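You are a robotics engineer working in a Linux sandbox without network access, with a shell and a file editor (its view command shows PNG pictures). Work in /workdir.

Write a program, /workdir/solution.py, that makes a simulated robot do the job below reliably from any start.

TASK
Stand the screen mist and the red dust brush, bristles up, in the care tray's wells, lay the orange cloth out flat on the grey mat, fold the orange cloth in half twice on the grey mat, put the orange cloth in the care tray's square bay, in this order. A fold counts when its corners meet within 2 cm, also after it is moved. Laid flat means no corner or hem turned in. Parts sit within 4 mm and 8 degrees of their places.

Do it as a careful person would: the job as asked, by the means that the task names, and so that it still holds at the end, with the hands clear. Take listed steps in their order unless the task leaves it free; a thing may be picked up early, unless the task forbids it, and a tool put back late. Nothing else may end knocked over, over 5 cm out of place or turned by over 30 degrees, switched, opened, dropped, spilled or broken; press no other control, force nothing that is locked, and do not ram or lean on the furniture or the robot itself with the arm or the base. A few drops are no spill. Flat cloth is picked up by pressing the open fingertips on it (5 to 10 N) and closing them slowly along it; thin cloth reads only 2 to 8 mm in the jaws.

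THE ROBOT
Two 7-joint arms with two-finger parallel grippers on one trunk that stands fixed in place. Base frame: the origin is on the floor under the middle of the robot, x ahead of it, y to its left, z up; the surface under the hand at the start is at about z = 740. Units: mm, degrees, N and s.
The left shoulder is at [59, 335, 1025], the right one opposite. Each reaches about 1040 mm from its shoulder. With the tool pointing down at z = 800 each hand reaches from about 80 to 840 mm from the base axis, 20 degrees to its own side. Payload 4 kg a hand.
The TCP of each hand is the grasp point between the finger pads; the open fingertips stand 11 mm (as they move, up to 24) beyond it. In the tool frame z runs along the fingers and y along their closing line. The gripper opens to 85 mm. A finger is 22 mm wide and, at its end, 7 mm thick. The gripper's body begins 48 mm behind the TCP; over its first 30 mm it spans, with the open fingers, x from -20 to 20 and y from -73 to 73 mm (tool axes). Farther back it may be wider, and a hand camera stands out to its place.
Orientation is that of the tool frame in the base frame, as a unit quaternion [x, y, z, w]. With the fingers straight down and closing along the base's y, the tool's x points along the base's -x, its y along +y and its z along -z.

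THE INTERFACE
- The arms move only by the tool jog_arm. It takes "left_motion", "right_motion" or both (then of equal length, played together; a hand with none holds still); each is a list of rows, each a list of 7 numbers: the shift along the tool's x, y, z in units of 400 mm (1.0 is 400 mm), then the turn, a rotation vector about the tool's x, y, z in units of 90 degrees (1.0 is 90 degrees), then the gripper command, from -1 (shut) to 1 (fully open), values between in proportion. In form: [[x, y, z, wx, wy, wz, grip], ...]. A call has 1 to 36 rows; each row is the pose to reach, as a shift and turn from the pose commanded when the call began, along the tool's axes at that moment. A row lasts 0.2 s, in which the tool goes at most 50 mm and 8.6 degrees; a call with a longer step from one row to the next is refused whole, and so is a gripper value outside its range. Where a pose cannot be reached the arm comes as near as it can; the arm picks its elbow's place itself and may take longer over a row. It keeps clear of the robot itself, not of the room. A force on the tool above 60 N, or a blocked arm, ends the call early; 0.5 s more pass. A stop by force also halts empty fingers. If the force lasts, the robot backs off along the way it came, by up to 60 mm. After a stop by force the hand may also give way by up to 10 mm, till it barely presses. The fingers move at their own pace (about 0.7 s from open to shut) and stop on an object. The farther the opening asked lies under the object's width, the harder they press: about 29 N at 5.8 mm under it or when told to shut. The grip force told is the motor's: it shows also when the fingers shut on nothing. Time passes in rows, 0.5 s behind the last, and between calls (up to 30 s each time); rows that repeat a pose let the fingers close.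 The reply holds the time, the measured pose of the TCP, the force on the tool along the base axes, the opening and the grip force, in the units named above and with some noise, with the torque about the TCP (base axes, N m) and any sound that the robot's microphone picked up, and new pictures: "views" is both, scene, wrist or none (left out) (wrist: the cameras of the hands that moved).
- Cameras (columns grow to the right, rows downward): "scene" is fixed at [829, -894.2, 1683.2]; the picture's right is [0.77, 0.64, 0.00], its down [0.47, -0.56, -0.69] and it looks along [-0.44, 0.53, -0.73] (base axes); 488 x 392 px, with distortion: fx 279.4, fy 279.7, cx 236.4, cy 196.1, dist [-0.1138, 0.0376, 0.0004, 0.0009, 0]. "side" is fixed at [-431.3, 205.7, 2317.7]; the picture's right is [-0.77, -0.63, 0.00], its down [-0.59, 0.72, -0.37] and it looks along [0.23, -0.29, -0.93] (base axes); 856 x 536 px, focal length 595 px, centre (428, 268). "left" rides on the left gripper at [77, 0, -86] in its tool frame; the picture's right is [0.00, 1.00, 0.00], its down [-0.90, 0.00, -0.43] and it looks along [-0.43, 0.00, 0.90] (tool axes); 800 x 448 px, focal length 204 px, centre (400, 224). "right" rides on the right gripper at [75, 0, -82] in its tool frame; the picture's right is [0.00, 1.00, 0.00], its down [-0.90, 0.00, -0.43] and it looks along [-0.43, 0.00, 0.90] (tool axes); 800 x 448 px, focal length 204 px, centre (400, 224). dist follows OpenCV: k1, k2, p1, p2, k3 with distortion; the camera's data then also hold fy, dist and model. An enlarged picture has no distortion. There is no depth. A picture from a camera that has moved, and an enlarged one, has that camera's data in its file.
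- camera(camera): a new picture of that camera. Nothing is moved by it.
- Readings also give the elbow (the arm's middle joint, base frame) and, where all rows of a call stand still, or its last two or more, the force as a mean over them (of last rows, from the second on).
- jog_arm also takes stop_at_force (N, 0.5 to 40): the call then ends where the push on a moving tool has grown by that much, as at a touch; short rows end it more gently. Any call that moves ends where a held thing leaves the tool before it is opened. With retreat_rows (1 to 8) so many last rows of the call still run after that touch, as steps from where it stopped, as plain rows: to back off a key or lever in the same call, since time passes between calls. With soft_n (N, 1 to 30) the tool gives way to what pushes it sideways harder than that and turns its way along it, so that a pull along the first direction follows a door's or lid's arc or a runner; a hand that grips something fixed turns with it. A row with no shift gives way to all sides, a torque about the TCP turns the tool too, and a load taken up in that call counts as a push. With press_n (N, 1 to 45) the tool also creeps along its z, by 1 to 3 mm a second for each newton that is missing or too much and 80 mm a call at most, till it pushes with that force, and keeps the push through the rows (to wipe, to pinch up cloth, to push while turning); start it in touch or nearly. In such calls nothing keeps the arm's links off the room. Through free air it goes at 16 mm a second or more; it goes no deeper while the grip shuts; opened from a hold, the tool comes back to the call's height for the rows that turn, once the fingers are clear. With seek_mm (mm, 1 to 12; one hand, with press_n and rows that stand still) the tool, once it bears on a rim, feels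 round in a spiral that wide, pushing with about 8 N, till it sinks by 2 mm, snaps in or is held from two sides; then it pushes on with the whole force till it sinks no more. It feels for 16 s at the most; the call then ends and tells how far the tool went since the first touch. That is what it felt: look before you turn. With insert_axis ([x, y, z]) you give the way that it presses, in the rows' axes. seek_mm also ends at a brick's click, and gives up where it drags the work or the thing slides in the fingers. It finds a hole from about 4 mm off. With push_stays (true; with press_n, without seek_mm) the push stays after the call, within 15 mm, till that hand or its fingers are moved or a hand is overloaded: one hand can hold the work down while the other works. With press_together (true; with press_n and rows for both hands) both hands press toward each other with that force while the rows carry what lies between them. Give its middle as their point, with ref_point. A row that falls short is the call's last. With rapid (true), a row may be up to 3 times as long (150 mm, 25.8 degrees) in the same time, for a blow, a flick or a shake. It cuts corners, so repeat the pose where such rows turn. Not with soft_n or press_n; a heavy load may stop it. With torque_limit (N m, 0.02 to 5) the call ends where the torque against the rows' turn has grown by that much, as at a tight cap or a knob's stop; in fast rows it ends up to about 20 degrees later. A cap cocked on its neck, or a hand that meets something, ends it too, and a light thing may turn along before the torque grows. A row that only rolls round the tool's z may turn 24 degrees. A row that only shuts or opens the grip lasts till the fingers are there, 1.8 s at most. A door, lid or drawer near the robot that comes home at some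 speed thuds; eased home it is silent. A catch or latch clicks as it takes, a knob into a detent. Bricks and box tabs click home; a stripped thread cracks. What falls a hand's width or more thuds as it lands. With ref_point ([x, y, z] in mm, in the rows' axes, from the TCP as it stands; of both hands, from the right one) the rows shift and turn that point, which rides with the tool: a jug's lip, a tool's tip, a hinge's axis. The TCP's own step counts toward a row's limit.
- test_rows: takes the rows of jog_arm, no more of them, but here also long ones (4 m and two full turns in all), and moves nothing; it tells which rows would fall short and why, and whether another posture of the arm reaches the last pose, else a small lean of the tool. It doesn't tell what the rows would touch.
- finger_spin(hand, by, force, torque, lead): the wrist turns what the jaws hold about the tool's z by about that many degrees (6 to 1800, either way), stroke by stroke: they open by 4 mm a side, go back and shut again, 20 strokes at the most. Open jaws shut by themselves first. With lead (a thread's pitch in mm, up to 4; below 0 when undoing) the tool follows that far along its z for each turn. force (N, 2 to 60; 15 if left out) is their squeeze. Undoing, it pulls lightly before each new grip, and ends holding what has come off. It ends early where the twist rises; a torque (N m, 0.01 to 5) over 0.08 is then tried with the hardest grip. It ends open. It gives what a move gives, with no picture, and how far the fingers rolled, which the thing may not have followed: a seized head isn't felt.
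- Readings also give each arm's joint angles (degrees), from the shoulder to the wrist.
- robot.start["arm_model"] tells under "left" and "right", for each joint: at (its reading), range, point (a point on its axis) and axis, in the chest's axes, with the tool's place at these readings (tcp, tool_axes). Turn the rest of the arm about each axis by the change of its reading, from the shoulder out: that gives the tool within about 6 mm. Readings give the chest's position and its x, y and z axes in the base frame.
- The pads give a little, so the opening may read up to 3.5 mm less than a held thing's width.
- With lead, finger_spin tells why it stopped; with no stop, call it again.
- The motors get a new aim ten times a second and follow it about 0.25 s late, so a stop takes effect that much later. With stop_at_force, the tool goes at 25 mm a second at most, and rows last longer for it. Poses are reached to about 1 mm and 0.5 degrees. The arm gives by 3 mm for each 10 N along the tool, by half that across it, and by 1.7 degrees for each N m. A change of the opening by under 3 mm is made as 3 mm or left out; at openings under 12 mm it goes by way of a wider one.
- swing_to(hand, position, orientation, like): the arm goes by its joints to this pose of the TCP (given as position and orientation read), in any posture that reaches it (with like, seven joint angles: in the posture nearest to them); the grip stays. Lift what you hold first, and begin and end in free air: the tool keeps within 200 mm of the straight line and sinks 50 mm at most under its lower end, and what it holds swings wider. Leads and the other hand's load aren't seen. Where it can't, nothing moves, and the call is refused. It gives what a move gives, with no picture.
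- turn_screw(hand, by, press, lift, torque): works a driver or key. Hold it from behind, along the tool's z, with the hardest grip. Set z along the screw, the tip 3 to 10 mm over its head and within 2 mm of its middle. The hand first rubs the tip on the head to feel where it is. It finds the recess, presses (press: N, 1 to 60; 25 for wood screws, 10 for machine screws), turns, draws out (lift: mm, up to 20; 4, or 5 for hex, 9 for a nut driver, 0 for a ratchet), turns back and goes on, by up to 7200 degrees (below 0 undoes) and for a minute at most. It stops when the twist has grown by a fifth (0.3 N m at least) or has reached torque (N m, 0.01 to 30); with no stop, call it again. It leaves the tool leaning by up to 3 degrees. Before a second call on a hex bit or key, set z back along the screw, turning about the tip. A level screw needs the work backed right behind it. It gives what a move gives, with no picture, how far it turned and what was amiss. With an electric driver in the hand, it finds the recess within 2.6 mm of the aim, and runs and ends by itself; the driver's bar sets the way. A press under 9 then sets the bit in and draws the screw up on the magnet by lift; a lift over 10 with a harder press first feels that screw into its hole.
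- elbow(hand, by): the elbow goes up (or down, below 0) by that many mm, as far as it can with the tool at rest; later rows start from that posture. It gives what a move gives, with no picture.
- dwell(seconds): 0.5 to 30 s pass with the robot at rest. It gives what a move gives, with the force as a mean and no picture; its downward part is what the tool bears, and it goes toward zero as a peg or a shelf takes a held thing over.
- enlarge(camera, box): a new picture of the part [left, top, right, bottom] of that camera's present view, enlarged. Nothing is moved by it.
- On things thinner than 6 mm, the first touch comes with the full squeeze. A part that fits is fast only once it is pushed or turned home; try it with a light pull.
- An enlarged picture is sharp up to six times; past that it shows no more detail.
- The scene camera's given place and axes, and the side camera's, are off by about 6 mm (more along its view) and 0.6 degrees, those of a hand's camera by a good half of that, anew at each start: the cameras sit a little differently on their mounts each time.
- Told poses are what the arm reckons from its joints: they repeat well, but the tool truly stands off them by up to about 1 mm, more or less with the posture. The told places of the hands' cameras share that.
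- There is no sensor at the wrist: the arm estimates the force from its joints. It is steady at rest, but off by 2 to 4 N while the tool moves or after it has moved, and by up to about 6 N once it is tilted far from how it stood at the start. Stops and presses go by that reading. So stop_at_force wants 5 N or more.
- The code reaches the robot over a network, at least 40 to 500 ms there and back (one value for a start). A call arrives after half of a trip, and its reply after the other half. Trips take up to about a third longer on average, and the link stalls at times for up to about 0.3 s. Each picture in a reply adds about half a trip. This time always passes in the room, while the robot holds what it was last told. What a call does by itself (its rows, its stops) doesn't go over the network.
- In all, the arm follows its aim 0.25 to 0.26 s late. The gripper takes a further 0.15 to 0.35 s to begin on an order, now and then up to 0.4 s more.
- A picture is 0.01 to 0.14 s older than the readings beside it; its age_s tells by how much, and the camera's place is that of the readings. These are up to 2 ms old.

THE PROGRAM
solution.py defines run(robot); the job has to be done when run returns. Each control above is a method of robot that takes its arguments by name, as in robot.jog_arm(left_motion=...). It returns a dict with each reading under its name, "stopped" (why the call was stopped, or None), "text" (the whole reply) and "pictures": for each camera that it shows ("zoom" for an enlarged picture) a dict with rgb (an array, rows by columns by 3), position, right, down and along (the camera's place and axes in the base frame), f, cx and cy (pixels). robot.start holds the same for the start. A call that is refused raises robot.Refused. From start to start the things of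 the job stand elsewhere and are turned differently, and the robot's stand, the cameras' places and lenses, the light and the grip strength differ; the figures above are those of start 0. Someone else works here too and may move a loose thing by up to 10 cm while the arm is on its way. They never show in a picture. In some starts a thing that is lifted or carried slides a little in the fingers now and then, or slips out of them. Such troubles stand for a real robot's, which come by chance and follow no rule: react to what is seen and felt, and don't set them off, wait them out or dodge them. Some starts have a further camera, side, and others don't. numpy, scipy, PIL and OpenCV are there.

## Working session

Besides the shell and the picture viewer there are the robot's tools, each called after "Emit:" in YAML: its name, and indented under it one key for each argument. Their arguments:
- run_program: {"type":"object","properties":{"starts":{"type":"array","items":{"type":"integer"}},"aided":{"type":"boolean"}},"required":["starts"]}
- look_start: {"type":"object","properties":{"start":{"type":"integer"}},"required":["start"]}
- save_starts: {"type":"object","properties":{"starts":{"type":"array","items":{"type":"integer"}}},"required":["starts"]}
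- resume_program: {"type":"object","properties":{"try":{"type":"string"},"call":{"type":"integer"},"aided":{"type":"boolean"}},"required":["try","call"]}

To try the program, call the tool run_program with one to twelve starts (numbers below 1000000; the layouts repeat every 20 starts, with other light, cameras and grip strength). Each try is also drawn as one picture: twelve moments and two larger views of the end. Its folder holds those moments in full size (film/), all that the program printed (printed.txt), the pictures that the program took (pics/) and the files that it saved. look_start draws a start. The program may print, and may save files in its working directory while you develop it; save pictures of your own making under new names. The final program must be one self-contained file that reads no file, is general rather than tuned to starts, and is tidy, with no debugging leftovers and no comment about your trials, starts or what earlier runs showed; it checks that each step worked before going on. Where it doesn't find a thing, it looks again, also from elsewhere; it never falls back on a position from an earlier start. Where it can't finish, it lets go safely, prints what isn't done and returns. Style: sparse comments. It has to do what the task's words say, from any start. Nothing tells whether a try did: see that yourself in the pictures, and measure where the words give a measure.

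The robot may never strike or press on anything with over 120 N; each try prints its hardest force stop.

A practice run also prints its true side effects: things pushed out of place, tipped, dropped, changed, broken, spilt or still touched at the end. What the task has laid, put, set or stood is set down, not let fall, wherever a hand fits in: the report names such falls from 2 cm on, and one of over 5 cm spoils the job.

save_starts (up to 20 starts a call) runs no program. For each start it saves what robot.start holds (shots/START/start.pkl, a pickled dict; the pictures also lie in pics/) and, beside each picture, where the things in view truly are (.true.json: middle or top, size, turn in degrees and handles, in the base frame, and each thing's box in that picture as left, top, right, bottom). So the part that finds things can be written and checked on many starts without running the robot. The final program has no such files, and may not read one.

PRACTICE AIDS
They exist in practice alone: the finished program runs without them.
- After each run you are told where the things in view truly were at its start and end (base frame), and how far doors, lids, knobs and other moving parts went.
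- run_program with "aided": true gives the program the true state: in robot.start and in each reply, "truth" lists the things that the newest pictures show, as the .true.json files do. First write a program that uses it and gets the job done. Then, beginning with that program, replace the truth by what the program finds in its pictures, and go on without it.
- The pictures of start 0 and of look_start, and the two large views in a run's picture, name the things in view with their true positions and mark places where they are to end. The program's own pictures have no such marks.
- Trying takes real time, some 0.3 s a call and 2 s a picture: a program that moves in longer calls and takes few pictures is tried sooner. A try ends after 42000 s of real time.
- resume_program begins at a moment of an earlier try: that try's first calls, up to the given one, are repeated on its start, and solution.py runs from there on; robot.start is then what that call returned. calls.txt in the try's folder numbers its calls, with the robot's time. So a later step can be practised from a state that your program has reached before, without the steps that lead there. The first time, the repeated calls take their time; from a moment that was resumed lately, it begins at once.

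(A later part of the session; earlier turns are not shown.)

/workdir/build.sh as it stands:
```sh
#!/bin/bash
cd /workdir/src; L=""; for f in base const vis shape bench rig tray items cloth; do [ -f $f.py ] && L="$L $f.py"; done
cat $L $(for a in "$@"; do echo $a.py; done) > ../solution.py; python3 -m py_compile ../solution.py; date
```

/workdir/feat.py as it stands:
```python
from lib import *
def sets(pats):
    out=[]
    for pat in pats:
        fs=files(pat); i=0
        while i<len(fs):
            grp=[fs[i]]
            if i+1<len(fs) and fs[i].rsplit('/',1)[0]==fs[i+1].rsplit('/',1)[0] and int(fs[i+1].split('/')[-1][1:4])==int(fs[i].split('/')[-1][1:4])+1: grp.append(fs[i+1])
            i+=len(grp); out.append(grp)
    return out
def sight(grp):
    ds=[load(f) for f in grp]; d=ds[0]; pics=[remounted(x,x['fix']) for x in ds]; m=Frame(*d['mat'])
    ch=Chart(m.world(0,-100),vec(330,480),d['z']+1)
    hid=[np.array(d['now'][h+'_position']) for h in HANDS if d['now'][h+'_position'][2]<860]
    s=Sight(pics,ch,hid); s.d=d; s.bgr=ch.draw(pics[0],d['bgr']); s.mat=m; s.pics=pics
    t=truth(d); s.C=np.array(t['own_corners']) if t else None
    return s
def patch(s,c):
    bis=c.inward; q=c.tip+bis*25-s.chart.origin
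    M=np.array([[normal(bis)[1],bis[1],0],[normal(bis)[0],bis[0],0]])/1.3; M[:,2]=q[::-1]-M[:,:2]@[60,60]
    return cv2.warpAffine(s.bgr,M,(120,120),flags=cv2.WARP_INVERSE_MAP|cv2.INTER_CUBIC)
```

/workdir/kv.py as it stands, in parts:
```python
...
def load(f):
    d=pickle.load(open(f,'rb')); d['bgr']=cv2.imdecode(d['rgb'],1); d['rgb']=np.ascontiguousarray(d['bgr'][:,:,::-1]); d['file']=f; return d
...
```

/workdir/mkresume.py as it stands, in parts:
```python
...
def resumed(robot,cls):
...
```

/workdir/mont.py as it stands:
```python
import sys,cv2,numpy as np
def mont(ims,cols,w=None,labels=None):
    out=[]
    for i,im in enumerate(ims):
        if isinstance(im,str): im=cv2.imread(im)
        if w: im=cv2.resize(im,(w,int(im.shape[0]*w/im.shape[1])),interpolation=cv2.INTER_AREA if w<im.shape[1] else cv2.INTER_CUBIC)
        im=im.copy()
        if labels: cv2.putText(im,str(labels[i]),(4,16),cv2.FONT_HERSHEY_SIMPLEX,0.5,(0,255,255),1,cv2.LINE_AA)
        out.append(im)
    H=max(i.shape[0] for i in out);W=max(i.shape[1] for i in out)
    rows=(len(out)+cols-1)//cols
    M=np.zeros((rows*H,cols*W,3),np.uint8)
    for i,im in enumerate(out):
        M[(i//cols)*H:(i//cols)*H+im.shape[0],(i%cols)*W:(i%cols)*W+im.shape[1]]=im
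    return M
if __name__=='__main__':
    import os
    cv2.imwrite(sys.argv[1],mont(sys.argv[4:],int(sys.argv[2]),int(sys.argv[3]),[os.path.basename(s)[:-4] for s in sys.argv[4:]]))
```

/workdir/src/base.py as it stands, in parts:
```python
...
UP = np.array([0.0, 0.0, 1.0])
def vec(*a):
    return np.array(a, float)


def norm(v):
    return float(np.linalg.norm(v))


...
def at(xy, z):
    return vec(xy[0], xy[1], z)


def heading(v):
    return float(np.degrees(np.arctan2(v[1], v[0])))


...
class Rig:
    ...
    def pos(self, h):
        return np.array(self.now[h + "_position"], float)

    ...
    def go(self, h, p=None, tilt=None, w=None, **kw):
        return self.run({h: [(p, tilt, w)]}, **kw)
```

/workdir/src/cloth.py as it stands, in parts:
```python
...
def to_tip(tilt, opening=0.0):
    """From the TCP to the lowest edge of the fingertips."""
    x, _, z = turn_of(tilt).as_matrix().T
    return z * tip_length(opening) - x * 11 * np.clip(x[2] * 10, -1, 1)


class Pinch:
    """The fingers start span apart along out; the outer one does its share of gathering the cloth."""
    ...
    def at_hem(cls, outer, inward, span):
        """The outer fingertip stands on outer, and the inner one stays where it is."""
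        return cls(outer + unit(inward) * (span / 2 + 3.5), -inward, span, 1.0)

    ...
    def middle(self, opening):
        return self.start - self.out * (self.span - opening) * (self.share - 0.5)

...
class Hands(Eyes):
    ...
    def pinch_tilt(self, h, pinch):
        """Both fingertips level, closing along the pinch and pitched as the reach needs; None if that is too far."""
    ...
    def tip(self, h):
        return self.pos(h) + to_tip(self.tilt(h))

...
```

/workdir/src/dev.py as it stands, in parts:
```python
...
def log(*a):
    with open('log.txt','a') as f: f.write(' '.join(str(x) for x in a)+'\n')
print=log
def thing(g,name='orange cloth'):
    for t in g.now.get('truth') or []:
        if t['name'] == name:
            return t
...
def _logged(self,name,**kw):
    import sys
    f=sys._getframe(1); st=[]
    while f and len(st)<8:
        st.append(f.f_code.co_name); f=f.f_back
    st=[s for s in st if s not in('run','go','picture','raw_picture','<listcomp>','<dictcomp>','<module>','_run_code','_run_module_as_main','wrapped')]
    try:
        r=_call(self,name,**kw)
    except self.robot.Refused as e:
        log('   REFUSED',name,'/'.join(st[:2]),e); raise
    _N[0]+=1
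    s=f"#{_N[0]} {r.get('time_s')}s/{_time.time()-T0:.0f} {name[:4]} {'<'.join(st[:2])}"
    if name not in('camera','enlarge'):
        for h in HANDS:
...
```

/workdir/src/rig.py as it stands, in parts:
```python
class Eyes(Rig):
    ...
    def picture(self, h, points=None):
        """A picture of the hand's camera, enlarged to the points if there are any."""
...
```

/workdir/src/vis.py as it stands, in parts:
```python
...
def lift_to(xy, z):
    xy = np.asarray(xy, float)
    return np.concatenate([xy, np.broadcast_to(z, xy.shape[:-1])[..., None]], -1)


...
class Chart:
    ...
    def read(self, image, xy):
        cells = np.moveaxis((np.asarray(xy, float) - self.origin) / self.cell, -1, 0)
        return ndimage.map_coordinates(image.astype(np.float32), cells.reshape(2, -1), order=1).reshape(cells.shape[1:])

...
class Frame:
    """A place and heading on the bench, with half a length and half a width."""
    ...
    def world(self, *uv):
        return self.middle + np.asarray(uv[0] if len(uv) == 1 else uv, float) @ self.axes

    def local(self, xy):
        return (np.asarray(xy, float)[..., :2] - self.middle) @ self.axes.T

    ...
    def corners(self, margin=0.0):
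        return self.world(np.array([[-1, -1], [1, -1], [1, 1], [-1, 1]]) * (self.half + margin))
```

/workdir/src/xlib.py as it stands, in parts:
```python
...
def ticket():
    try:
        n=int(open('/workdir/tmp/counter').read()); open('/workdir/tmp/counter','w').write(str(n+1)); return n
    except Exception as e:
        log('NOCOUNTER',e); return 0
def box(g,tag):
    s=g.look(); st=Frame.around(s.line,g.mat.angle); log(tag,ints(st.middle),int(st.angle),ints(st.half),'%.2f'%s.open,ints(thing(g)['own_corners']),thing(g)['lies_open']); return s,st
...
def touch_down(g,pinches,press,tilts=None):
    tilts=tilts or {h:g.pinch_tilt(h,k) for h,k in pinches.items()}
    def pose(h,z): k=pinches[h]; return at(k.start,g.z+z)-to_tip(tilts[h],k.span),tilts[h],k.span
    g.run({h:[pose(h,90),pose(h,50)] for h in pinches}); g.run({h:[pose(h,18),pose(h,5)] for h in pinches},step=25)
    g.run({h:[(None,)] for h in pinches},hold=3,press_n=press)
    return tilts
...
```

```bash
cd /workdir; cat kv.py tv.py mock.py | head -120; for r in 014 015 016 017; do ls runs/${r}_start6/ | tr '\n' ' '; grep -h TRIAL runs/${r}_start6/log.txt; done; tail -22 runs/013_start6/log.txt | cut -c1-260
```

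```text
import pickle,glob,cv2,numpy as np,re,sys
from mont import mont
def load(f):
    d=pickle.load(open(f,'rb')); d['bgr']=cv2.imdecode(d['rgb'],1); d['rgb']=np.ascontiguousarray(d['bgr'][:,:,::-1]); d['file']=f; return d
def files(pat):
    return sorted(glob.glob('/workdir/runs/'+pat),key=lambda f:(int(re.search(r'runs/(\d+)',f)[1]),int(re.search(r'start(\d+)',f)[1]),f))
def proj(pic,P):
    d=np.asarray(P,float)-pic['position']
    return np.stack([pic['cx']+pic['f']*(d@pic['right'])/(d@pic['along']),pic['cy']+pic['f']*(d@pic['down'])/(d@pic['along'])],-1)
def truth(d,name='orange cloth'):
    for t in d['now'].get('truth') or []:
        if t['name']==name: return t
def marked(d):
    im=d['bgr'].copy(); t=truth(d)
    if t:
        for i,(u,v) in enumerate(proj(d,t['own_corners'])):
            if abs(u)<5000 and abs(v)<5000:
                cv2.circle(im,(int(u),int(v)),7,(255,255,0),1); cv2.putText(im,str(i),(int(u)+8,int(v)),0,0.6,(255,255,0),2)
    return im
def label(f): return re.search(r'start(\d+)',f)[1]+' '+f.split('/')[-1][1:-4]
if __name__=='__main__':
    fs=[]
    for p in sys.argv[3:]: fs+=files(p)
    if len(sys.argv)>4: fs=sorted(fs,key=lambda f:(int(re.search(r'runs/(\d+)',f)[1]),int(re.search(r'start(\d+)',f)[1]),f))
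    cv2.imwrite('/workdir/tmp/a.png',mont([marked(load(f)) for f in fs],int(sys.argv[1]),int(sys.argv[2]),[label(f) for f in fs]))
# top-down viewer of looks: python3 tv.py cols width 'glob'...
from feat import *
import sys
def top(grp,which=0):
    s=sight(grp); ch=s.chart
    im=ch.draw(s.pics[which if which<len(s.pics) else 0],load(grp[which if which<len(grp) else 0])['bgr']).copy()
    im=np.ascontiguousarray(im[::-1,::-1])
    H,W=im.shape[:2]
    def px(p): q=(np.array(p[:2])-ch.origin); return (int(W-1-q[1]),int(H-1-q[0]))
    for c in s.corners:
        if c.doubt<3:
            col=(0,255,0) if c.doubt<1.15 else (0,0,255)
            cv2.circle(im,px(c.tip),5,col,2); cv2.putText(im,'%.1f'%c.doubt,tuple(np.add(px(c.tip),(6,-6)).tolist()),0,0.8,col,2)
    if s.C is not None:
        for i,p in enumerate(s.C):
            cv2.drawMarker(im,px(p),(255,255,0),cv2.MARKER_CROSS,12,2); cv2.putText(im,str(i),tuple(np.add(px(p),(6,22)).tolist()),0,0.8,(255,255,0),2)
    return im[70:-70,170:-130],s
if __name__=='__main__':
    gs=sets(sys.argv[3:]); ims=[];lab=[]
    for g in gs:
        try: im,s=top(g)
        except Exception as e: print(g,e); continue
        ims.append(im); lab.append(label(g[0]).split('_')[0]+('' if len(g)>1 else ' held'))
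    cv2.imwrite('/workdir/tmp/a.png',mont(ims,int(sys.argv[1]),int(sys.argv[2]),lab))
"""Kinematic stand-in for smoke tests: flat rendering, no physics."""
import sys,os,pickle,json,glob,runpy,numpy as np,cv2
from scipy.spatial.transform import Rotation as R
class Robot:
    class Refused(Exception): pass
    def __init__(s,k,ns):
        s.start=pickle.load(open(f'/workdir/shots/{k}/start.pkl','rb')); T={}
        for f in glob.glob(f'/workdir/shots/{k}/pics/*.true.json'):
            for t in json.load(open(f))['things']: T[t['name']]=t
        s.T=T; s.start['truth']=list(T.values()); s.ns=ns
        s.p={h:np.array(s.start[h+'_position']) for h in('left','right')}
        s.r={h:R.from_quat(s.start[h+'_orientation']) for h in s.p}; s.w={h:85. for h in s.p}; s.t=0
        s.cam={h:{k:s.r[h].inv().apply(np.array(s.start['pictures'][h][k])-(s.p[h] if k=='position' else 0)) for k in('position','right','down','along')} for h in s.p}
        s.arm={h:ns['Arm'](s.start,h) for h in s.p}
        c=np.array(T['orange cloth']['centre'][:2]); s.poly=c+np.array([[-80,0],[0,-110],[80,0],[0,110]])
        m=np.array(T['grey mat']['top'][:2]); s.m=m
        mode=os.environ.get('CLOTH',''); s.heap=s.poly; s.npic=0
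        if mode=='flat': s.poly=m+np.array([[-1,-1],[1,-1],[1,1],[-1,1]])*148
        if mode=='half': s.poly=m+np.array([[-1,-1],[float(os.environ.get("X",0)),-1],[float(os.environ.get("X",0)),1],[-1,1]])*148
        if mode=='kite': s.poly=m+np.array([[-40,-250],[50,60],[-40,140],[-130,60]])
    def reply(s,pics=None):
        d={'stopped':None,'text':'','time_s':round(s.t,1),'truth':s.start['truth'],'pictures':pics or {}}
        for h in s.p:
            d.update({h+'_position':s.p[h].tolist(),h+'_orientation':s.r[h].as_quat().tolist(),h+'_grip_width':max(s.w[h],float(os.environ.get('W',2))),h+'_grip_force':0,h+'_contact_force':[0,0,0],h+'_joint angles':[0,25,0,90,0,65,0]})
        return d
    def jog_arm(s,**kw):
        for h in s.p:
            rows=kw.get(h+'_motion')
            if rows is None: continue
            rows=np.array(rows); assert len(rows)<=36
            st=np.diff(np.vstack([np.zeros(7),rows]),axis=0); rr=R.from_rotvec(np.vstack([np.zeros(3),rows[:,3:6]])*90,degrees=True)
            if np.linalg.norm(st[:,:3],axis=1).max()*400>50.01 or np.degrees((rr[:-1].inv()*rr[1:]).magnitude()).max()>8.6: print('refused'); raise s.Refused('step')
            P=s.p[h]+s.r[h].apply(rows[:,:3]*400); Rs=s.r[h]*rr[1:]
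            for i in sorted({len(rows)//3,2*len(rows)//3,len(rows)-1}):
                q,miss=s.arm[h].posture(P[i],s.ns['tilt_of'](Rs[i]))
                if miss>2: print('UNREACHABLE',h,P[i].round(),s.ns['tilt_of'](Rs[i]).round(),q.round(),round(miss))
            s.p[h]=P[-1]; s.r[h]=Rs[-1]; s.w[h]=(rows[-1,6]+1)*42.5; n=len(rows)
        s.t+=n*.2+.7
        return s.reply()
    def swing_to(s,hand,position,orientation,like=None):
        s.p[hand]=np.array(position); s.r[hand]=R.from_quat(orientation); s.t+=8; return s.reply()
    def dwell(s,seconds): s.t+=seconds; return s.reply()
    def elbow(s,hand,by): return s.reply()
    def render(s,h,f,cx,cy):
        p={k:s.r[h].apply(v)+(s.p[h] if k=='position' else 0) for k,v in s.cam[h].items()}; p.update(f=f,cx=cx,cy=cy)
        v,u=np.mgrid[:448,:800]+.5; d=p['along']+((u-cx)/f)[...,None]*p['right']+((v-cy)/f)[...,None]*p['down']
        xy=(p['position']+d*(740-p['position'][2])/np.minimum(d[...,2:],-1e-3))[...,:2]; q=xy-s.m
        im=np.full((448,800,3),(110,100,90),np.uint8)
        im[(q[...,0]>-222)&(q[...,0]<480)&(q[...,1]<455)&(q[...,1]>-1400)]=(50,95,72)
        im[(abs(q[...,0])<190)&(abs(q[...,1])<200)]=(125,125,128)
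        ins=np.ones((448,800),bool)
        s.npic+=1; poly=s.heap if s.npic<=int(os.environ.get('NH',9)) else s.poly
        for a,b in zip(poly,np.roll(poly,-1,0)): ins&=(b[0]-a[0])*(xy[...,1]-a[1])-(b[1]-a[1])*(xy[...,0]-a[0])>0
        im[ins]=(170,85,30); p['rgb']=im; return p
    def camera(s,camera): return s.reply({camera:s.render(camera,204.5,400,224)})
    def enlarge(s,camera,box):
        k=min(800/(box[2]-box[0]),448/(box[3]-box[1]))
        return s.reply({'zoom':s.render(camera,204.5*k,400-((box[0]+box[2])/2-400)*k,224-((box[1]+box[3])/2-224)*k)})
os.makedirs('/workdir/tmp/mock',exist_ok=True); os.chdir('/workdir/tmp/mock')
for k in sys.argv[1:]:
    for f in glob.glob('*'): os.remove(f)
    ns=runpy.run_path('/workdir/solution.py'); print('start',k); r=Robot(int(k),ns); ns['run'](r); print('sim time',round(r.t))
    if os.path.exists('log.txt'): os.system("grep -A30 CRASH log.txt")
calls.txt film film.png k006_close_up_l.pkl k007_trial_r.pkl log.txt pics printed.txt solution.py TRIAL scoop short end w 3.2 closed [[-18, -23], [-14, -17], [0, 0], [0, 4]] lifted [[-11, -32, 83], [-13, -24, 71], [-1, 7, 0], [1, 15, 0]]
calls.txt film film.png k006_close_up_l.pkl k007_trial_r.pkl log.txt pics printed.txt solution.py TRIAL fold edge along w 2.0 closed [[-15, -24], [-10, 0], [-7, 1], [-9, 24]] lifted [[-20, -38, 1], [-12, -12, 0], [-16, 12, 0], [-18, 42, 0]]
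calls.txt film film.png k006_close_up_l.pkl k007_trial_r.pkl log.txt pics printed.txt solution.py TRIAL scoop fold edge w 2.0 closed [[-8, -6], [-7, 0], [-10, 1], [-8, 1]] lifted [[-8, -20, 0], [-20, -3, 0], [-14, 2, 0], [-6, 14, 0]]
calls.txt film film.png k006_close_up_l.pkl k007_trial_r.pkl log.txt pics printed.txt solution.py TRIAL open edge along w 2.0 closed [[26, -34], [0, 0], [3, 4], [19, 24]] lifted [[37, -56, 0], [0, 0, 0], [3, 4, 0], [22, 46, -1]]
#18 Nones/1947 came close_up C[[655,156,741],[408,153,741],[407,-143,741],[656,-134,741]] 0.87
#19 206.9s/1972 jog_ carry<lay_ridge | l [536,139,886] [-90,0,0] w2.0 F[-1,1,0] | r [537,-128,885] [90,0,0] w2.0 F[0,0,-1] C[[579,153,744],[497,153,741],[495,-145,741],[573,-133,741]] 0.31
#20 208.5s/1992 jog_ carry<lay_ridge | l [618,138,905] [-90,0,0] w2.0 F[0,1,0] | r [618,-130,905] [90,0,0] w2.0 F[0,1,-1] C[[615,151,752],[606,151,751],[596,-146,752],[599,-128,756]] 0.12
#21 211.5s/2035 jog_ carry<lay_ridge | l [467,137,769] [-90,0,0] w2.0 F[2,0,1] | r [468,-130,769] [90,0,0] w2.0 F[0,-1,0] C[[593,151,741],[596,150,741],[596,-148,741],[595,-136,742]] 0.49
#22 214.5s/2061 jog_ lay_ridge | l [411,137,819] [-90,0,0] w50.4 F[1,0,-1] | r [413,-130,819] [90,0,0] w50.4 F[-1,0,-1] C[[589,152,741],[592,151,741],[593,-148,741],[591,-136,742]] 0.51
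#23 218.1s/2071 jog_ look<box | l [427,144,1059] [0,8,0] w85.1 F[-1,-1,0] | r [428,-186,1060] [0,8,0] w85.1 F[-1,0,-2] C[[589,152,741],[592,151,741],[593,-148,741],[591,-136,742]] 0.51
#24 Nones/2072 enla look<box C[[589,152,741],[592,151,741],[593,-148,741],[591,-136,742]] 0.51
#25 Nones/2074 enla look<box C[[589,152,741],[592,151,741],[593,-148,741],[591,-136,742]] 0.51
FOLD1 [522, 3] 0 [75, 151] 0.51 [[589, 152, 741], [592, 151, 741], [593, -148, 741], [591, -136, 742]] 0.51
#26 222.5s/2084 jog_ side_view | r [481,-228,890] [80,42,0] w85.1 F[-1,-4,0] C[[589,152,741],[592,151,741],[593,-148,741],[591,-136,742]] 0.51
#27 224.5s/2089 jog_ touch_down<trial | l [522,2,809] [0,0,0] w60.5 F[0,0,0] C[[589,152,741],[592,151,741],[593,-148,741],[591,-136,742]] 0.51
#28 225.7s/2093 jog_ touch_down<trial | l [521,3,764] [1,0,0] w60.5 F[0,0,1] C[[589,152,741],[592,151,741],[593,-148,741],[591,-136,742]] 0.51
#29 227.8s/2118 jog_ touch_down<trial | l [522,1,760] [0,0,0] w61.9 F[-5,3,20] T0.24 r0.2 C[[589,152,741],[592,151,741],[593,-148,741],[591,-136,742]] 0.51
#30 237.6s/2262 jog_ trial | l [526,2,766] [1,0,0] w5.2 F[1,3,19] T0.05 r-0.3 C[[605,120,741],[592,151,741],[593,-148,741],[594,-117,742]] 0.45
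#31 239.4s/2282 jog_ trial | l [521,2,803] [1,0,0] w2.0 F[1,0,-1] C[[608,106,741],[592,151,741],[593,-148,741],[598,-105,741]] 0.45
TRIAL T1 press20 w 2.0 closed [[16, -32], [0, 0], [0, 0], [3, 19]] lifted [[19, -46, 0], [0, 0, 0], [0, 0, 0], [7, 31, -1]]
#32 Nones/2284 came close_up<trial C[[608,106,741],[592,151,741],[593,-148,741],[598,-105,741]] 0.45
#33 Nones/2287 enla trial C[[608,106,741],[592,151,741],[593,-148,741],[598,-105,741]] 0.45
#34 241.2s/2304 jog_ trial | l [521,2,767] [1,0,0] w2.0 F[-1,-1,1] C[[613,107,741],[592,151,741],[593,-148,741],[601,-104,741]] 0.48
#35 242.6s/2322 jog_ unpinch<trial | l [522,2,766] [1,0,0] w2.0 F[-2,0,4] T-0.09 r0.3 C[[613,107,741],[592,151,741],[593,-148,741],[601,-104,741]] 0.47
#36 247.2s/2371 jog_ unpinch<trial | l [521,2,760] [0,0,0] w65.5 F[0,0,4] T0.10 r0.1 C[[614,109,741],[592,151,741],[593,-148,741],[600,-110,742]] 0.49
#37 248.2s/2378 jog_ unpinch<trial | l [522,2,788] [0,0,0] w65.5 F[0,0,-2] C[[614,108,741],[592,151,741],[593,-148,741],[600,-110,742]] 0.49
```

```bash
cd /workdir; python3 kv.py 2 780 '014_start6/k*' '016_start6/k*'; cat runs/014_start6/log.txt | cut -c1-250; python3 -c "
import json,glob
for t in json.load(open(glob.glob('shots/6/pics/*scene*.true.json')[0]))['things']: print(t)
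"
```

```text
resume keys ['stopped', 'text', 'time_s', 'left_position', 'left_orientation', 'left_contact_force', 'left_ft_torque', 'left_grip_width', 'left_grip_force', 'left_joint angles', 'left_elbow', 'right_position', 'right_orientation', 'right_contact_forc
resumed 013_start6:102
TICKET 0
#1 224.4s/337 jog_ touch_down<trial | l [522,127,809] [0,0,0] w60.5 F[0,0,1] C[[589,152,741],[592,151,741],[593,-148,741],[591,-136,742]] 0.51
#2 225.6s/341 jog_ touch_down<trial | l [523,129,762] [0,0,0] w60.5 F[0,0,1] C[[589,152,741],[592,151,741],[593,-148,741],[591,-136,742]] 0.51
#3 227.0s/352 jog_ touch_down<trial | l [523,127,759] [0,0,0] w61.6 F[-1,0,9] T-0.46 r-0.5 C[[589,152,741],[592,151,741],[593,-148,741],[591,-136,742]] 0.51
#4 230.2s/393 jog_ trial | l [525,103,766] [0,0,0] w3.2 F[0,7,10] T-0.02 r0.3 C[[571,129,764],[578,134,748],[593,-148,741],[591,-132,742]] 0.45
#5 232.2s/419 jog_ trial | l [522,99,831] [0,0,0] w3.2 F[-1,0,-2] C[[578,120,824],[579,127,812],[592,-141,741],[592,-121,742]] 0.42
TRIAL scoop short end w 3.2 closed [[-18, -23], [-14, -17], [0, 0], [0, 4]] lifted [[-11, -32, 83], [-13, -24, 71], [-1, 7, 0], [1, 15, 0]]
#6 Nones/423 came close_up<trial C[[577,120,824],[579,127,812],[592,-141,741],[592,-121,742]] 0.42
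#7 Nones/426 enla trial C[[577,120,824],[579,127,812],[592,-141,741],[592,-121,742]] 0.42
{'name': 'screen mist', 'centre': [343.0, 343.0, 785.0], 'size': [38.0, 38.0, 91.0], 'yaw': -81.0, 'tilt': 0, 'foot_top_z': [740.0, 831.0], 'box': [92, 230, 102, 245]}
{'name': 'red dust brush', 'centre': [344.0, 250.0, 768.0], 'size': [26.0, 25.0, 56.0], 'yaw': -147.0, 'tilt': 0, 'foot_top_z': [740.0, 796.0], 'box': [107, 225, 113, 235]}
{'name': 'orange cloth', 'centre': [411.0, -296.0, 762.0], 'corners': [[352.0, -222.0, 761.0], [351.0, -362.0, 751.0], [411.0, -393.0, 741.0], [459.0, -199.0, 741.0]], 'top_z': 810.0, 'own_corners': [[423.0, -301.0, 741.0], [411.0, -393.0, 741.0], [399.0, -279.0, 807.0], [459.0, -199.0, 741.0]], 'lies_open': 0.24, 'box': [150, 178, 175, 194]}
{'name': 'grey mat', 'top': [518.0, 5.0, 740.0], 'size': [400.0, 380.0], 'yaw': -90.0}
{'name': "care tray's square bay", 'top': [507.0, 315.0, 744.0], 'size': [190.0, 190.0], 'yaw': -90.0}
{'name': 'care tray', 'centre': [538.0, 315.0, 755.0], 'size': [200.0, 262.0, 30.0], 'yaw': -90.0, 'tilt': 0, 'foot_top_z': [740.0, 770.0], 'box': [51, 212, 108, 247]}
{'name': 'white charging lead', 'centre': [617.0, -360.0, 742.0], 'corners': [[561.0, -337.0, 742.0], [564.0, -387.0, 742.0], [697.0, -386.0, 744.0], [697.0, -334.0, 744.0]], 'top_z': 744.0}
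```

View /workdir/tmp/a.png

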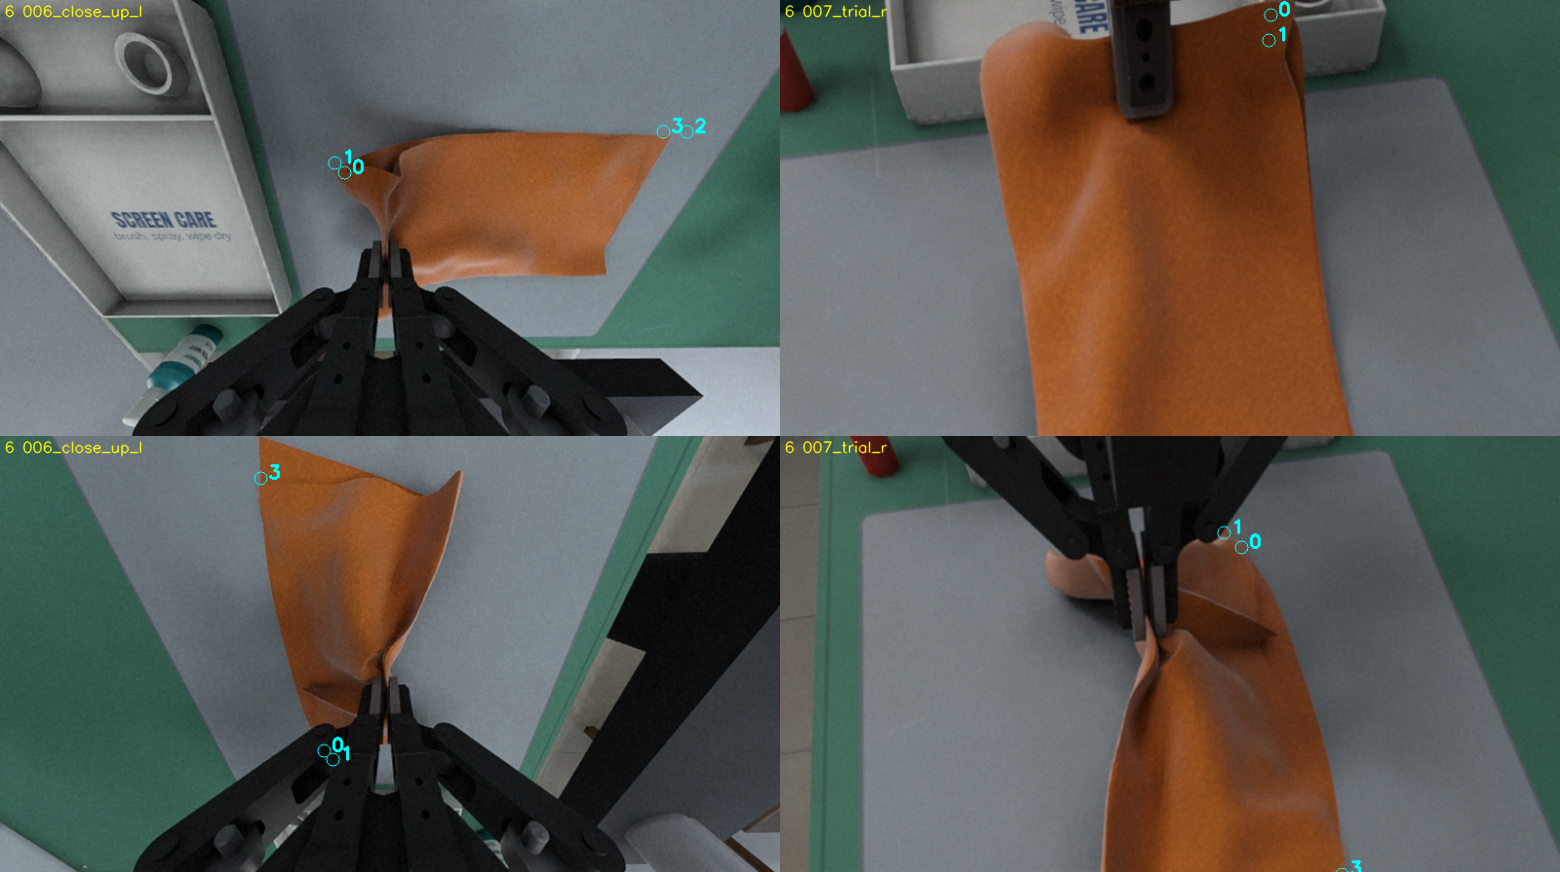

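```bash
cd /workdir; cat > src/exp12.py <<'EOF'

def spread4(g):
    c=np.array(thing(g)['own_corners'])[:,:2]; return int(max(norm(a-b) for a in c for b in c))
def scoop(g,h,k,press=9,rate=6):
    t=g.pinch_tilt(h,k); touch_down(g,{h:k},press,{h:t}); n=int(k.span/rate)
    g.run({h:[(g.pos(h)+at(k.middle(w)-k.start,0),None,w) for w in np.linspace(k.span,0,n+1)[1:]]},hold=3,press_n=press)
    g.grips[h]=(k,heading(k.out)-t[0]); return t
def shed(g,h,d,wide=50):
    d=at(d,0); p=g.pos(h)
    g.run({h:[(p+d*w/2,None,w) for w in np.arange(10,wide+1,10)]+[(p+d*wide/2,),(p+d*(wide/2+10)+UP*18,),(p+d*(wide/2+15)+UP*50,)]},step=12)
    del g.grips[h]
def eye(g,h,r=100,lo=-60):
    g.picture('right',g.tip(h)+np.array([[a,b,c] for a in(-r,r) for b in(-r,r) for c in(lo,40)]))
def run(robot):
    g=resumed(robot,Cloth); m=g.mat; n=ticket(); log('TICKET',n)
    st=Frame((522,3),0,(75,151)); X,Y=st.axes; h='left'
    out,span,G=[(8,60,35),(6,46,28)][n]
    g.go('right',vec(480,-330,900),(80,42))
    k=Pinch.at_hem(st.world(0,151+out),-Y,span); t=scoop(g,h,k)
    def P(v,z): return at(st.world(0,v),g.z+z)-to_tip(t),t
    R=151-G; v0=st.local(k.end)[1]
    g.run({h:[P(v0,25),P(v0-30,58),P(20,R-20)]},step=16); eye(g,h,lo=-100)
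    g.run({h:[P(-40,R-35),P(-R+30,45),P(-R,12)]},step=16); eye(g,h,lo=-10); g.picture(h)
    shed(g,h,-Y)
    s,sq=box(g,'FOLD2'); log('SPREAD',spread4(g))
EOF
python3 mkresume.py 013_start6:102; echo 0 > tmp/counter; ./build.sh dev resume xlib exp12 guard
```

```text
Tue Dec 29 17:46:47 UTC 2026
```

Emit:
resume_program:
  try: "013_start6"
  call: 102
  aided: true

```text
start 6: the program ran to its end; ended at 238 s after 10 calls; force stops 0; side effects: microfibre is still touched; picture: runs/018_start6/film.png
truly, at the start (base frame, mm): screen mist middle [343.0, 343.0, 785.0], turned -81.0 degrees; red dust brush middle [344.0, 250.0, 768.0], turned -147.0 degrees; orange cloth middle [411.0, -296.0, 762.0], its own corners [[423.0, -301.0, 741.0], [411.0, -393.0, 741.0], [399.0, -279.0, 807.0], [459.0, -199.0, 741.0]], 24% lying open; grey mat top [518.0, 5.0, 740.0], turned -90.0 degrees; care tray's square bay top [507.0, 315.0, 744.0], turned -90.0 degrees; care tray middle [538.0, 315.0, 755.0], turned -90.0 degrees; white charging lead middle [617.0, -360.0, 742.0]
truly, at the end (base frame, mm): screen mist middle [343.0, 343.0, 785.0], turned -81.0 degrees; red dust brush middle [344.0, 250.0, 768.0], turned -147.0 degrees; orange cloth middle [525.0, -78.0, 750.0], its own corners [[549.0, -74.0, 747.0], [551.0, -72.0, 746.0], [593.0, -148.0, 741.0], [593.0, -133.0, 742.0]], 22% lying open; grey mat top [518.0, 5.0, 740.0], turned -90.0 degrees; care tray's square bay top [507.0, 315.0, 744.0], turned -90.0 degrees; white charging lead middle [617.0, -360.0, 742.0]; black charging lead middle [617.0, -484.0, 742.0]; small flat plug middle [716.0, -334.0, 744.0], turned -90.0 degrees; wide plug middle [717.0, -386.0, 744.0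], turned -90.0 degrees; round pin plug middle [720.0, -458.0, 744.0], turned -90.0 degrees; wide plug middle [717.0, -510.0, 744.0], turned -90.0 degrees; white charging lead middle [617.0, -608.0, 742.0]; small flat plug middle [716.0, -582.0, 744.0], turned -90.0 degrees; purple phone middle [833.0, -440.0, 772.0], turned -90.0 degrees; silver phone middle [851.0, -355.0, 772.0], turned -90.0 degrees; wide plug middle [717.0, -634.0, 744.0], turned -90.0 degrees
```

Emit:
resume_program:
  try: "013_start6"
  call: 102
  aided: true

```text
start 6: the program ran to its end; ended at 238 s after 10 calls; force stops 0; side effects: microfibre is still touched; picture: runs/019_start6/film.png
truly, at the start (base frame, mm): screen mist middle [343.0, 343.0, 785.0], turned -81.0 degrees; red dust brush middle [344.0, 250.0, 768.0], turned -147.0 degrees; orange cloth middle [411.0, -296.0, 762.0], its own corners [[423.0, -301.0, 741.0], [411.0, -393.0, 741.0], [399.0, -279.0, 807.0], [459.0, -199.0, 741.0]], 24% lying open; grey mat top [518.0, 5.0, 740.0], turned -90.0 degrees; care tray's square bay top [507.0, 315.0, 744.0], turned -90.0 degrees; care tray middle [538.0, 315.0, 755.0], turned -90.0 degrees; white charging lead middle [617.0, -360.0, 742.0]
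truly, at the end (base frame, mm): screen mist middle [343.0, 343.0, 785.0], turned -81.0 degrees; red dust brush middle [344.0, 250.0, 768.0], turned -147.0 degrees; orange cloth middle [531.0, -63.0, 747.0], its own corners [[576.0, -149.0, 747.0], [581.0, 12.0, 742.0], [593.0, -148.0, 741.0], [588.0, -139.0, 743.0]], 29% lying open; grey mat top [518.0, 5.0, 740.0], turned -90.0 degrees; care tray's square bay top [507.0, 315.0, 744.0], turned -90.0 degrees; white charging lead middle [617.0, -360.0, 742.0]; black charging lead middle [617.0, -484.0, 742.0]; small flat plug middle [716.0, -334.0, 744.0], turned -90.0 degrees; wide plug middle [717.0, -386.0, 744.0], turned -90.0 degrees; round pin plug middle [720.0, -458.0, 744.0], turned -90.0 degrees; wide plug middle [717.0, -510.0, 744.0], turned -90.0 degrees; white charging lead middle [617.0, -608.0, 742.0]; small flat plug middle [716.0, -582.0, 744.0], turned -90.0 degrees; purple phone middle [833.0, -440.0, 772.0], turned -90.0 degrees; silver phone middle [851.0, -355.0, 772.0], turned -90.0 degrees; wide plug middle [717.0, -634.0, 744.0], turned -90.0 degrees
```

```bash
cd /workdir; for r in 018 019; do tail -n +3 runs/${r}_start6/log.txt | grep -v enla | cut -c1-200; done; python3 kv.py 4 480 '018_start6/k*eye*' '018_start6/k*_l.pkl' '019_start6/k*eye*' '019_start6/k*_l.pkl'
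```

```text
TICKET 0
#1 224.5s/15 jog_  | r [481,-328,900] [80,42,0] w85.1 F[0,-4,0] C[[589,152,741],[592,151,741],[593,-148,741],[591,-136,742]] 0.51
#2 226.3s/21 jog_ touch_down<scoop | l [523,128,810] [0,0,0] w60.5 F[0,0,0] C[[589,152,741],[592,151,741],[593,-148,741],[591,-136,742]] 0.51
#3 227.5s/26 jog_ touch_down<scoop | l [522,128,763] [0,0,0] w60.5 F[0,0,1] C[[589,152,741],[592,151,741],[593,-148,741],[591,-136,742]] 0.51
#4 228.9s/41 jog_ touch_down<scoop | l [522,127,760] [0,0,-1] w61.2 F[-1,0,8] T-0.33 r-0.6 C[[589,152,741],[592,151,741],[593,-148,741],[591,-136,742]] 0.51
#5 232.1s/95 jog_ scoop | l [523,101,766] [0,0,0] w3.2 F[0,6,10] T-0.15 r0.1 C[[562,140,742],[572,138,741],[593,-148,741],[592,-132,742]] 0.46
#6 234.4s/132 jog_  | l [520,20,856] [0,0,0] w2.9 F[0,0,-1] C[[546,57,823],[557,59,822],[593,-148,741],[592,-132,742]] 0.32
#8 237.4s/173 jog_  | l [522,-114,775] [0,0,0] w2.9 F[0,1,1] C[[549,-74,746],[551,-72,746],[593,-148,741],[593,-133,742]] 0.22
#10 Nones/180 came  C[[549,-74,747],[551,-72,746],[593,-148,741],[593,-133,742]] 0.22
CRASH Traceback (most recent call last):
  File "solution.py", line 1116, in run
    try: _run(robot)
         ~~~~^^^^^^^
  File "solution.py", line 1110, in run
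    g.run({h:[P(-40,R-35),P(-R+30,45),P(-R,12)]},step=16); eye(g,h,lo=-10); g.picture(h)
                                                                            ~~~~~~~~~^^^
  File "solution.py", line 518, in picture
    return remounted(self.raw_picture(h), self.fixes[h])
                     ~~~~~~~~~~~~~~~~^^^
  File "solution.py", line 513, in raw_picture
    return self.call("camera", camera=h)["pictures"][h]
           ~~~~~~~~~^^^^^^^^^^^^^^^^^^^^
  File "solution.py", line 1007, in _logged
    _pickle.dump(d,open(f"k{_N[0]:03d}_{st[0]}_{h[0]}.pkl",'wb'))
                                        ~~^^^
IndexError: list index out of range

TICKET 1
#1 224.5s/14 jog_  | r [481,-328,900] [80,42,0] w85.1 F[0,-4,0] C[[589,152,741],[592,151,741],[593,-148,741],[591,-136,742]] 0.51
#2 226.3s/19 jog_ touch_down<scoop | l [522,132,812] [0,0,0] w46.4 F[0,0,-1] C[[589,152,741],[592,151,741],[593,-148,741],[591,-136,742]] 0.51
#3 227.5s/23 jog_ touch_down<scoop | l [522,134,766] [0,0,0] w46.4 F[-1,0,1] C[[589,152,741],[592,151,741],[593,-148,741],[591,-136,742]] 0.51
#4 228.9s/36 jog_ touch_down<scoop | l [522,132,763] [0,0,0] w46.8 F[-1,0,8] T-0.28 r-0.5 C[[589,152,741],[592,151,741],[593,-148,741],[591,-136,742]] 0.51
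#5 231.5s/69 jog_ scoop | l [524,113,766] [0,0,0] w2.9 F[1,4,8] T-0.02 r-0.1 C[[581,139,746],[591,146,741],[593,-148,741],[591,-133,742]] 0.46
#6 234.1s/104 jog_  | l [520,20,862] [0,0,0] w2.0 F[0,0,0] C[[584,32,824],[593,78,742],[593,-148,741],[591,-133,742]] 0.37
#8 237.2s/149 jog_  | l [522,-121,776] [0,0,0] w2.0 F[0,0,0] C[[576,-149,746],[581,12,742],[593,-148,741],[588,-139,743]] 0.29
#10 Nones/155 came  C[[576,-149,747],[581,12,742],[593,-148,741],[588,-139,743]] 0.29
CRASH Traceback (most recent call last):
  File "solution.py", line 1116, in run
    try: _run(robot)
         ~~~~^^^^^^^
  File "solution.py", line 1110, in run
    g.run({h:[P(-40,R-35),P(-R+30,45),P(-R,12)]},step=16); eye(g,h,lo=-10); g.picture(h)
                                                                            ~~~~~~~~~^^^
  File "solution.py", line 518, in picture
    return remounted(self.raw_picture(h), self.fixes[h])
                     ~~~~~~~~~~~~~~~~^^^
  File "solution.py", line 513, in raw_picture
    return self.call("camera", camera=h)["pictures"][h]
           ~~~~~~~~~^^^^^^^^^^^^^^^^^^^^
  File "solution.py", line 1007, in _logged
    _pickle.dump(d,open(f"k{_N[0]:03d}_{st[0]}_{h[0]}.pkl",'wb'))
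                                        ~~^^^
IndexError: list index out of range
```

View /workdir/tmp/a.png

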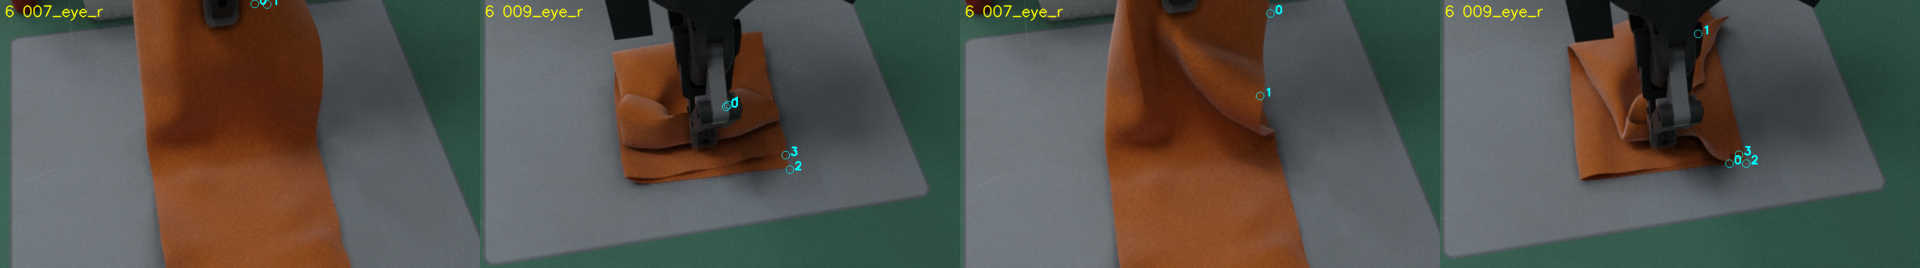

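```bash
cd /workdir; sed -i "s/'_run_module_as_main','wrapped')\]/'_run_module_as_main','wrapped')] or ['run']/" src/dev.py; tail -3 runs/018_start6/calls.txt | cut -c1-150
python3 - <<'EOF'
s=open('src/exp12.py').read()
open('src/xlib.py','a').write(s[:s.index('def run(robot)')])
open('src/exp12.py','w').write('''
def run(robot):
    g=resumed(robot,Cloth); m=g.mat; n=ticket(); log('TICKET',n)
    st=Frame((522,3),0,(75,151)); X,Y=st.axes; h='left'; g.grips[h]=None; t=vec(0,0,0)
    def P(v,z): return at(st.world(0,v),g.z+z)-to_tip(t),t
    if n==0:
        g.picture(h); shed(g,h,-Y)
    if n==1:
        g.run({h:[P(-112,42)]},step=16); g.picture(h); eye(g,h,lo=-40)
        g.run({h:[(g.pos(h)+vec(0,-25,5),None,60)]},hold=4); g.run({h:[(g.pos(h)+vec(0,-20,50),)]}); g.grips={}
    g.picture('right',lift_to(Frame((522,-73),0,(95,95)).corners(),745))
    s,sq=box(g,'FOLD2'); log('SPREAD',spread4(g))
''')
EOF
echo 0 > tmp/counter; ./build.sh dev resume xlib exp12 guard
```

```text
110 237.4 s jog_arm
111 237.5 s enlarge
112 237.7 s camera
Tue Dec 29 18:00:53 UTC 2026
```

Emit:
resume_program:
  try: "018_start6"
  call: 110
  aided: true

```text
start 6: the program ran to its end; ended at 246 s after 6 calls; force stops 0; side effects: none; picture: runs/020_start6/film.png
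truly, at the start (base frame, mm): screen mist middle [343.0, 343.0, 785.0], turned -81.0 degrees; red dust brush middle [344.0, 250.0, 768.0], turned -147.0 degrees; orange cloth middle [411.0, -296.0, 762.0], its own corners [[423.0, -301.0, 741.0], [411.0, -393.0, 741.0], [399.0, -279.0, 807.0], [459.0, -199.0, 741.0]], 24% lying open; grey mat top [518.0, 5.0, 740.0], turned -90.0 degrees; care tray's square bay top [507.0, 315.0, 744.0], turned -90.0 degrees; care tray middle [538.0, 315.0, 755.0], turned -90.0 degrees; white charging lead middle [617.0, -360.0, 742.0]
truly, at the end (base frame, mm): screen mist middle [343.0, 343.0, 785.0], turned -81.0 degrees; red dust brush middle [344.0, 250.0, 768.0], turned -147.0 degrees; orange cloth middle [526.0, -84.0, 747.0], its own corners [[586.0, -173.0, 741.0], [585.0, -138.0, 767.0], [593.0, -148.0, 741.0], [593.0, -133.0, 742.0]], 26% lying open; grey mat top [518.0, 5.0, 740.0], turned -90.0 degrees; care tray's square bay top [507.0, 315.0, 744.0], turned -90.0 degrees; care tray middle [538.0, 315.0, 755.0], turned -90.0 degrees; white charging lead middle [617.0, -360.0, 742.0]
```

Emit:
resume_program:
  try: "018_start6"
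  call: 110
  aided: true

```text
start 6: the program ran to its end; ended at 247 s after 9 calls; force stops 0; side effects: none; picture: runs/021_start6/film.png
truly, at the start (base frame, mm): screen mist middle [343.0, 343.0, 785.0], turned -81.0 degrees; red dust brush middle [344.0, 250.0, 768.0], turned -147.0 degrees; orange cloth middle [411.0, -296.0, 762.0], its own corners [[423.0, -301.0, 741.0], [411.0, -393.0, 741.0], [399.0, -279.0, 807.0], [459.0, -199.0, 741.0]], 24% lying open; grey mat top [518.0, 5.0, 740.0], turned -90.0 degrees; care tray's square bay top [507.0, 315.0, 744.0], turned -90.0 degrees; care tray middle [538.0, 315.0, 755.0], turned -90.0 degrees; white charging lead middle [617.0, -360.0, 742.0]
truly, at the end (base frame, mm): screen mist middle [343.0, 343.0, 785.0], turned -81.0 degrees; red dust brush middle [344.0, 250.0, 768.0], turned -147.0 degrees; orange cloth middle [526.0, -95.0, 746.0], its own corners [[591.0, -192.0, 741.0], [526.0, -100.0, 743.0], [593.0, -148.0, 741.0], [593.0, -133.0, 742.0]], 30% lying open; grey mat top [518.0, 5.0, 740.0], turned -90.0 degrees; care tray's square bay top [507.0, 315.0, 744.0], turned -90.0 degrees; care tray middle [538.0, 315.0, 755.0], turned -90.0 degrees; white charging lead middle [617.0, -360.0, 742.0]
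```

```bash
cd /workdir; for r in 020 021; do tail -n +3 runs/${r}_start6/log.txt | grep -v enla | cut -c1-200; done; python3 kv.py 3 640 '020_start6/k*run*' '020_start6/k*look_r.pkl' '021_start6/k*run*' '021_start6/k*eye*'
```

```text
TICKET 0
#1 Nones/126 came run C[[549,-74,746],[551,-72,746],[593,-148,741],[593,-133,742]] 0.22
#2 240.6s/149 jog_ shed | l [522,-153,826] [0,0,0] w50.4 F[1,0,-1] C[[586,-173,741],[585,-138,767],[593,-148,741],[593,-133,742]] 0.26
#4 245.7s/159 jog_ look<box | l [428,144,1059] [0,8,0] w85.1 F[1,-1,1] | r [428,-187,1060] [0,8,0] w85.1 F[-2,0,-1] C[[586,-173,741],[585,-138,767],[593,-148,741],[593,-133,742]] 0.26
FOLD2 [522, -92] -1 [74, 81] 0.26 [[586, -173, 741], [585, -138, 767], [593, -148, 741], [593, -133, 742]] 0.26
SPREAD 40
TICKET 1
#1 238.4s/43 jog_ run | l [522,-109,806] [0,0,0] w2.9 F[0,0,-1] C[[546,-71,773],[557,-70,771],[593,-148,741],[593,-133,742]] 0.22
#2 Nones/45 came run C[[546,-71,772],[556,-70,771],[593,-148,741],[593,-133,742]] 0.22
#4 240.5s/63 jog_ run | l [522,-134,811] [0,0,0] w59.6 F[0,1,0] C[[591,-192,741],[526,-100,743],[593,-148,741],[593,-133,742]] 0.3
#5 241.4s/66 jog_ run | l [522,-153,861] [0,0,0] w59.6 F[1,0,1] C[[591,-192,741],[526,-100,743],[593,-148,741],[593,-133,742]] 0.3
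#7 246.6s/80 jog_ look<box | l [429,144,1059] [0,8,0] w85.1 F[0,-1,1] | r [428,-187,1059] [0,8,0] w85.1 F[-2,0,0] C[[591,-192,741],[526,-100,743],[593,-148,741],[593,-133,742]] 0.3
FOLD2 [525, -109] 0 [76, 85] 0.28 [[591, -192, 741], [526, -100, 743], [593, -148, 741], [593, -133, 742]] 0.3
SPREAD 112
```

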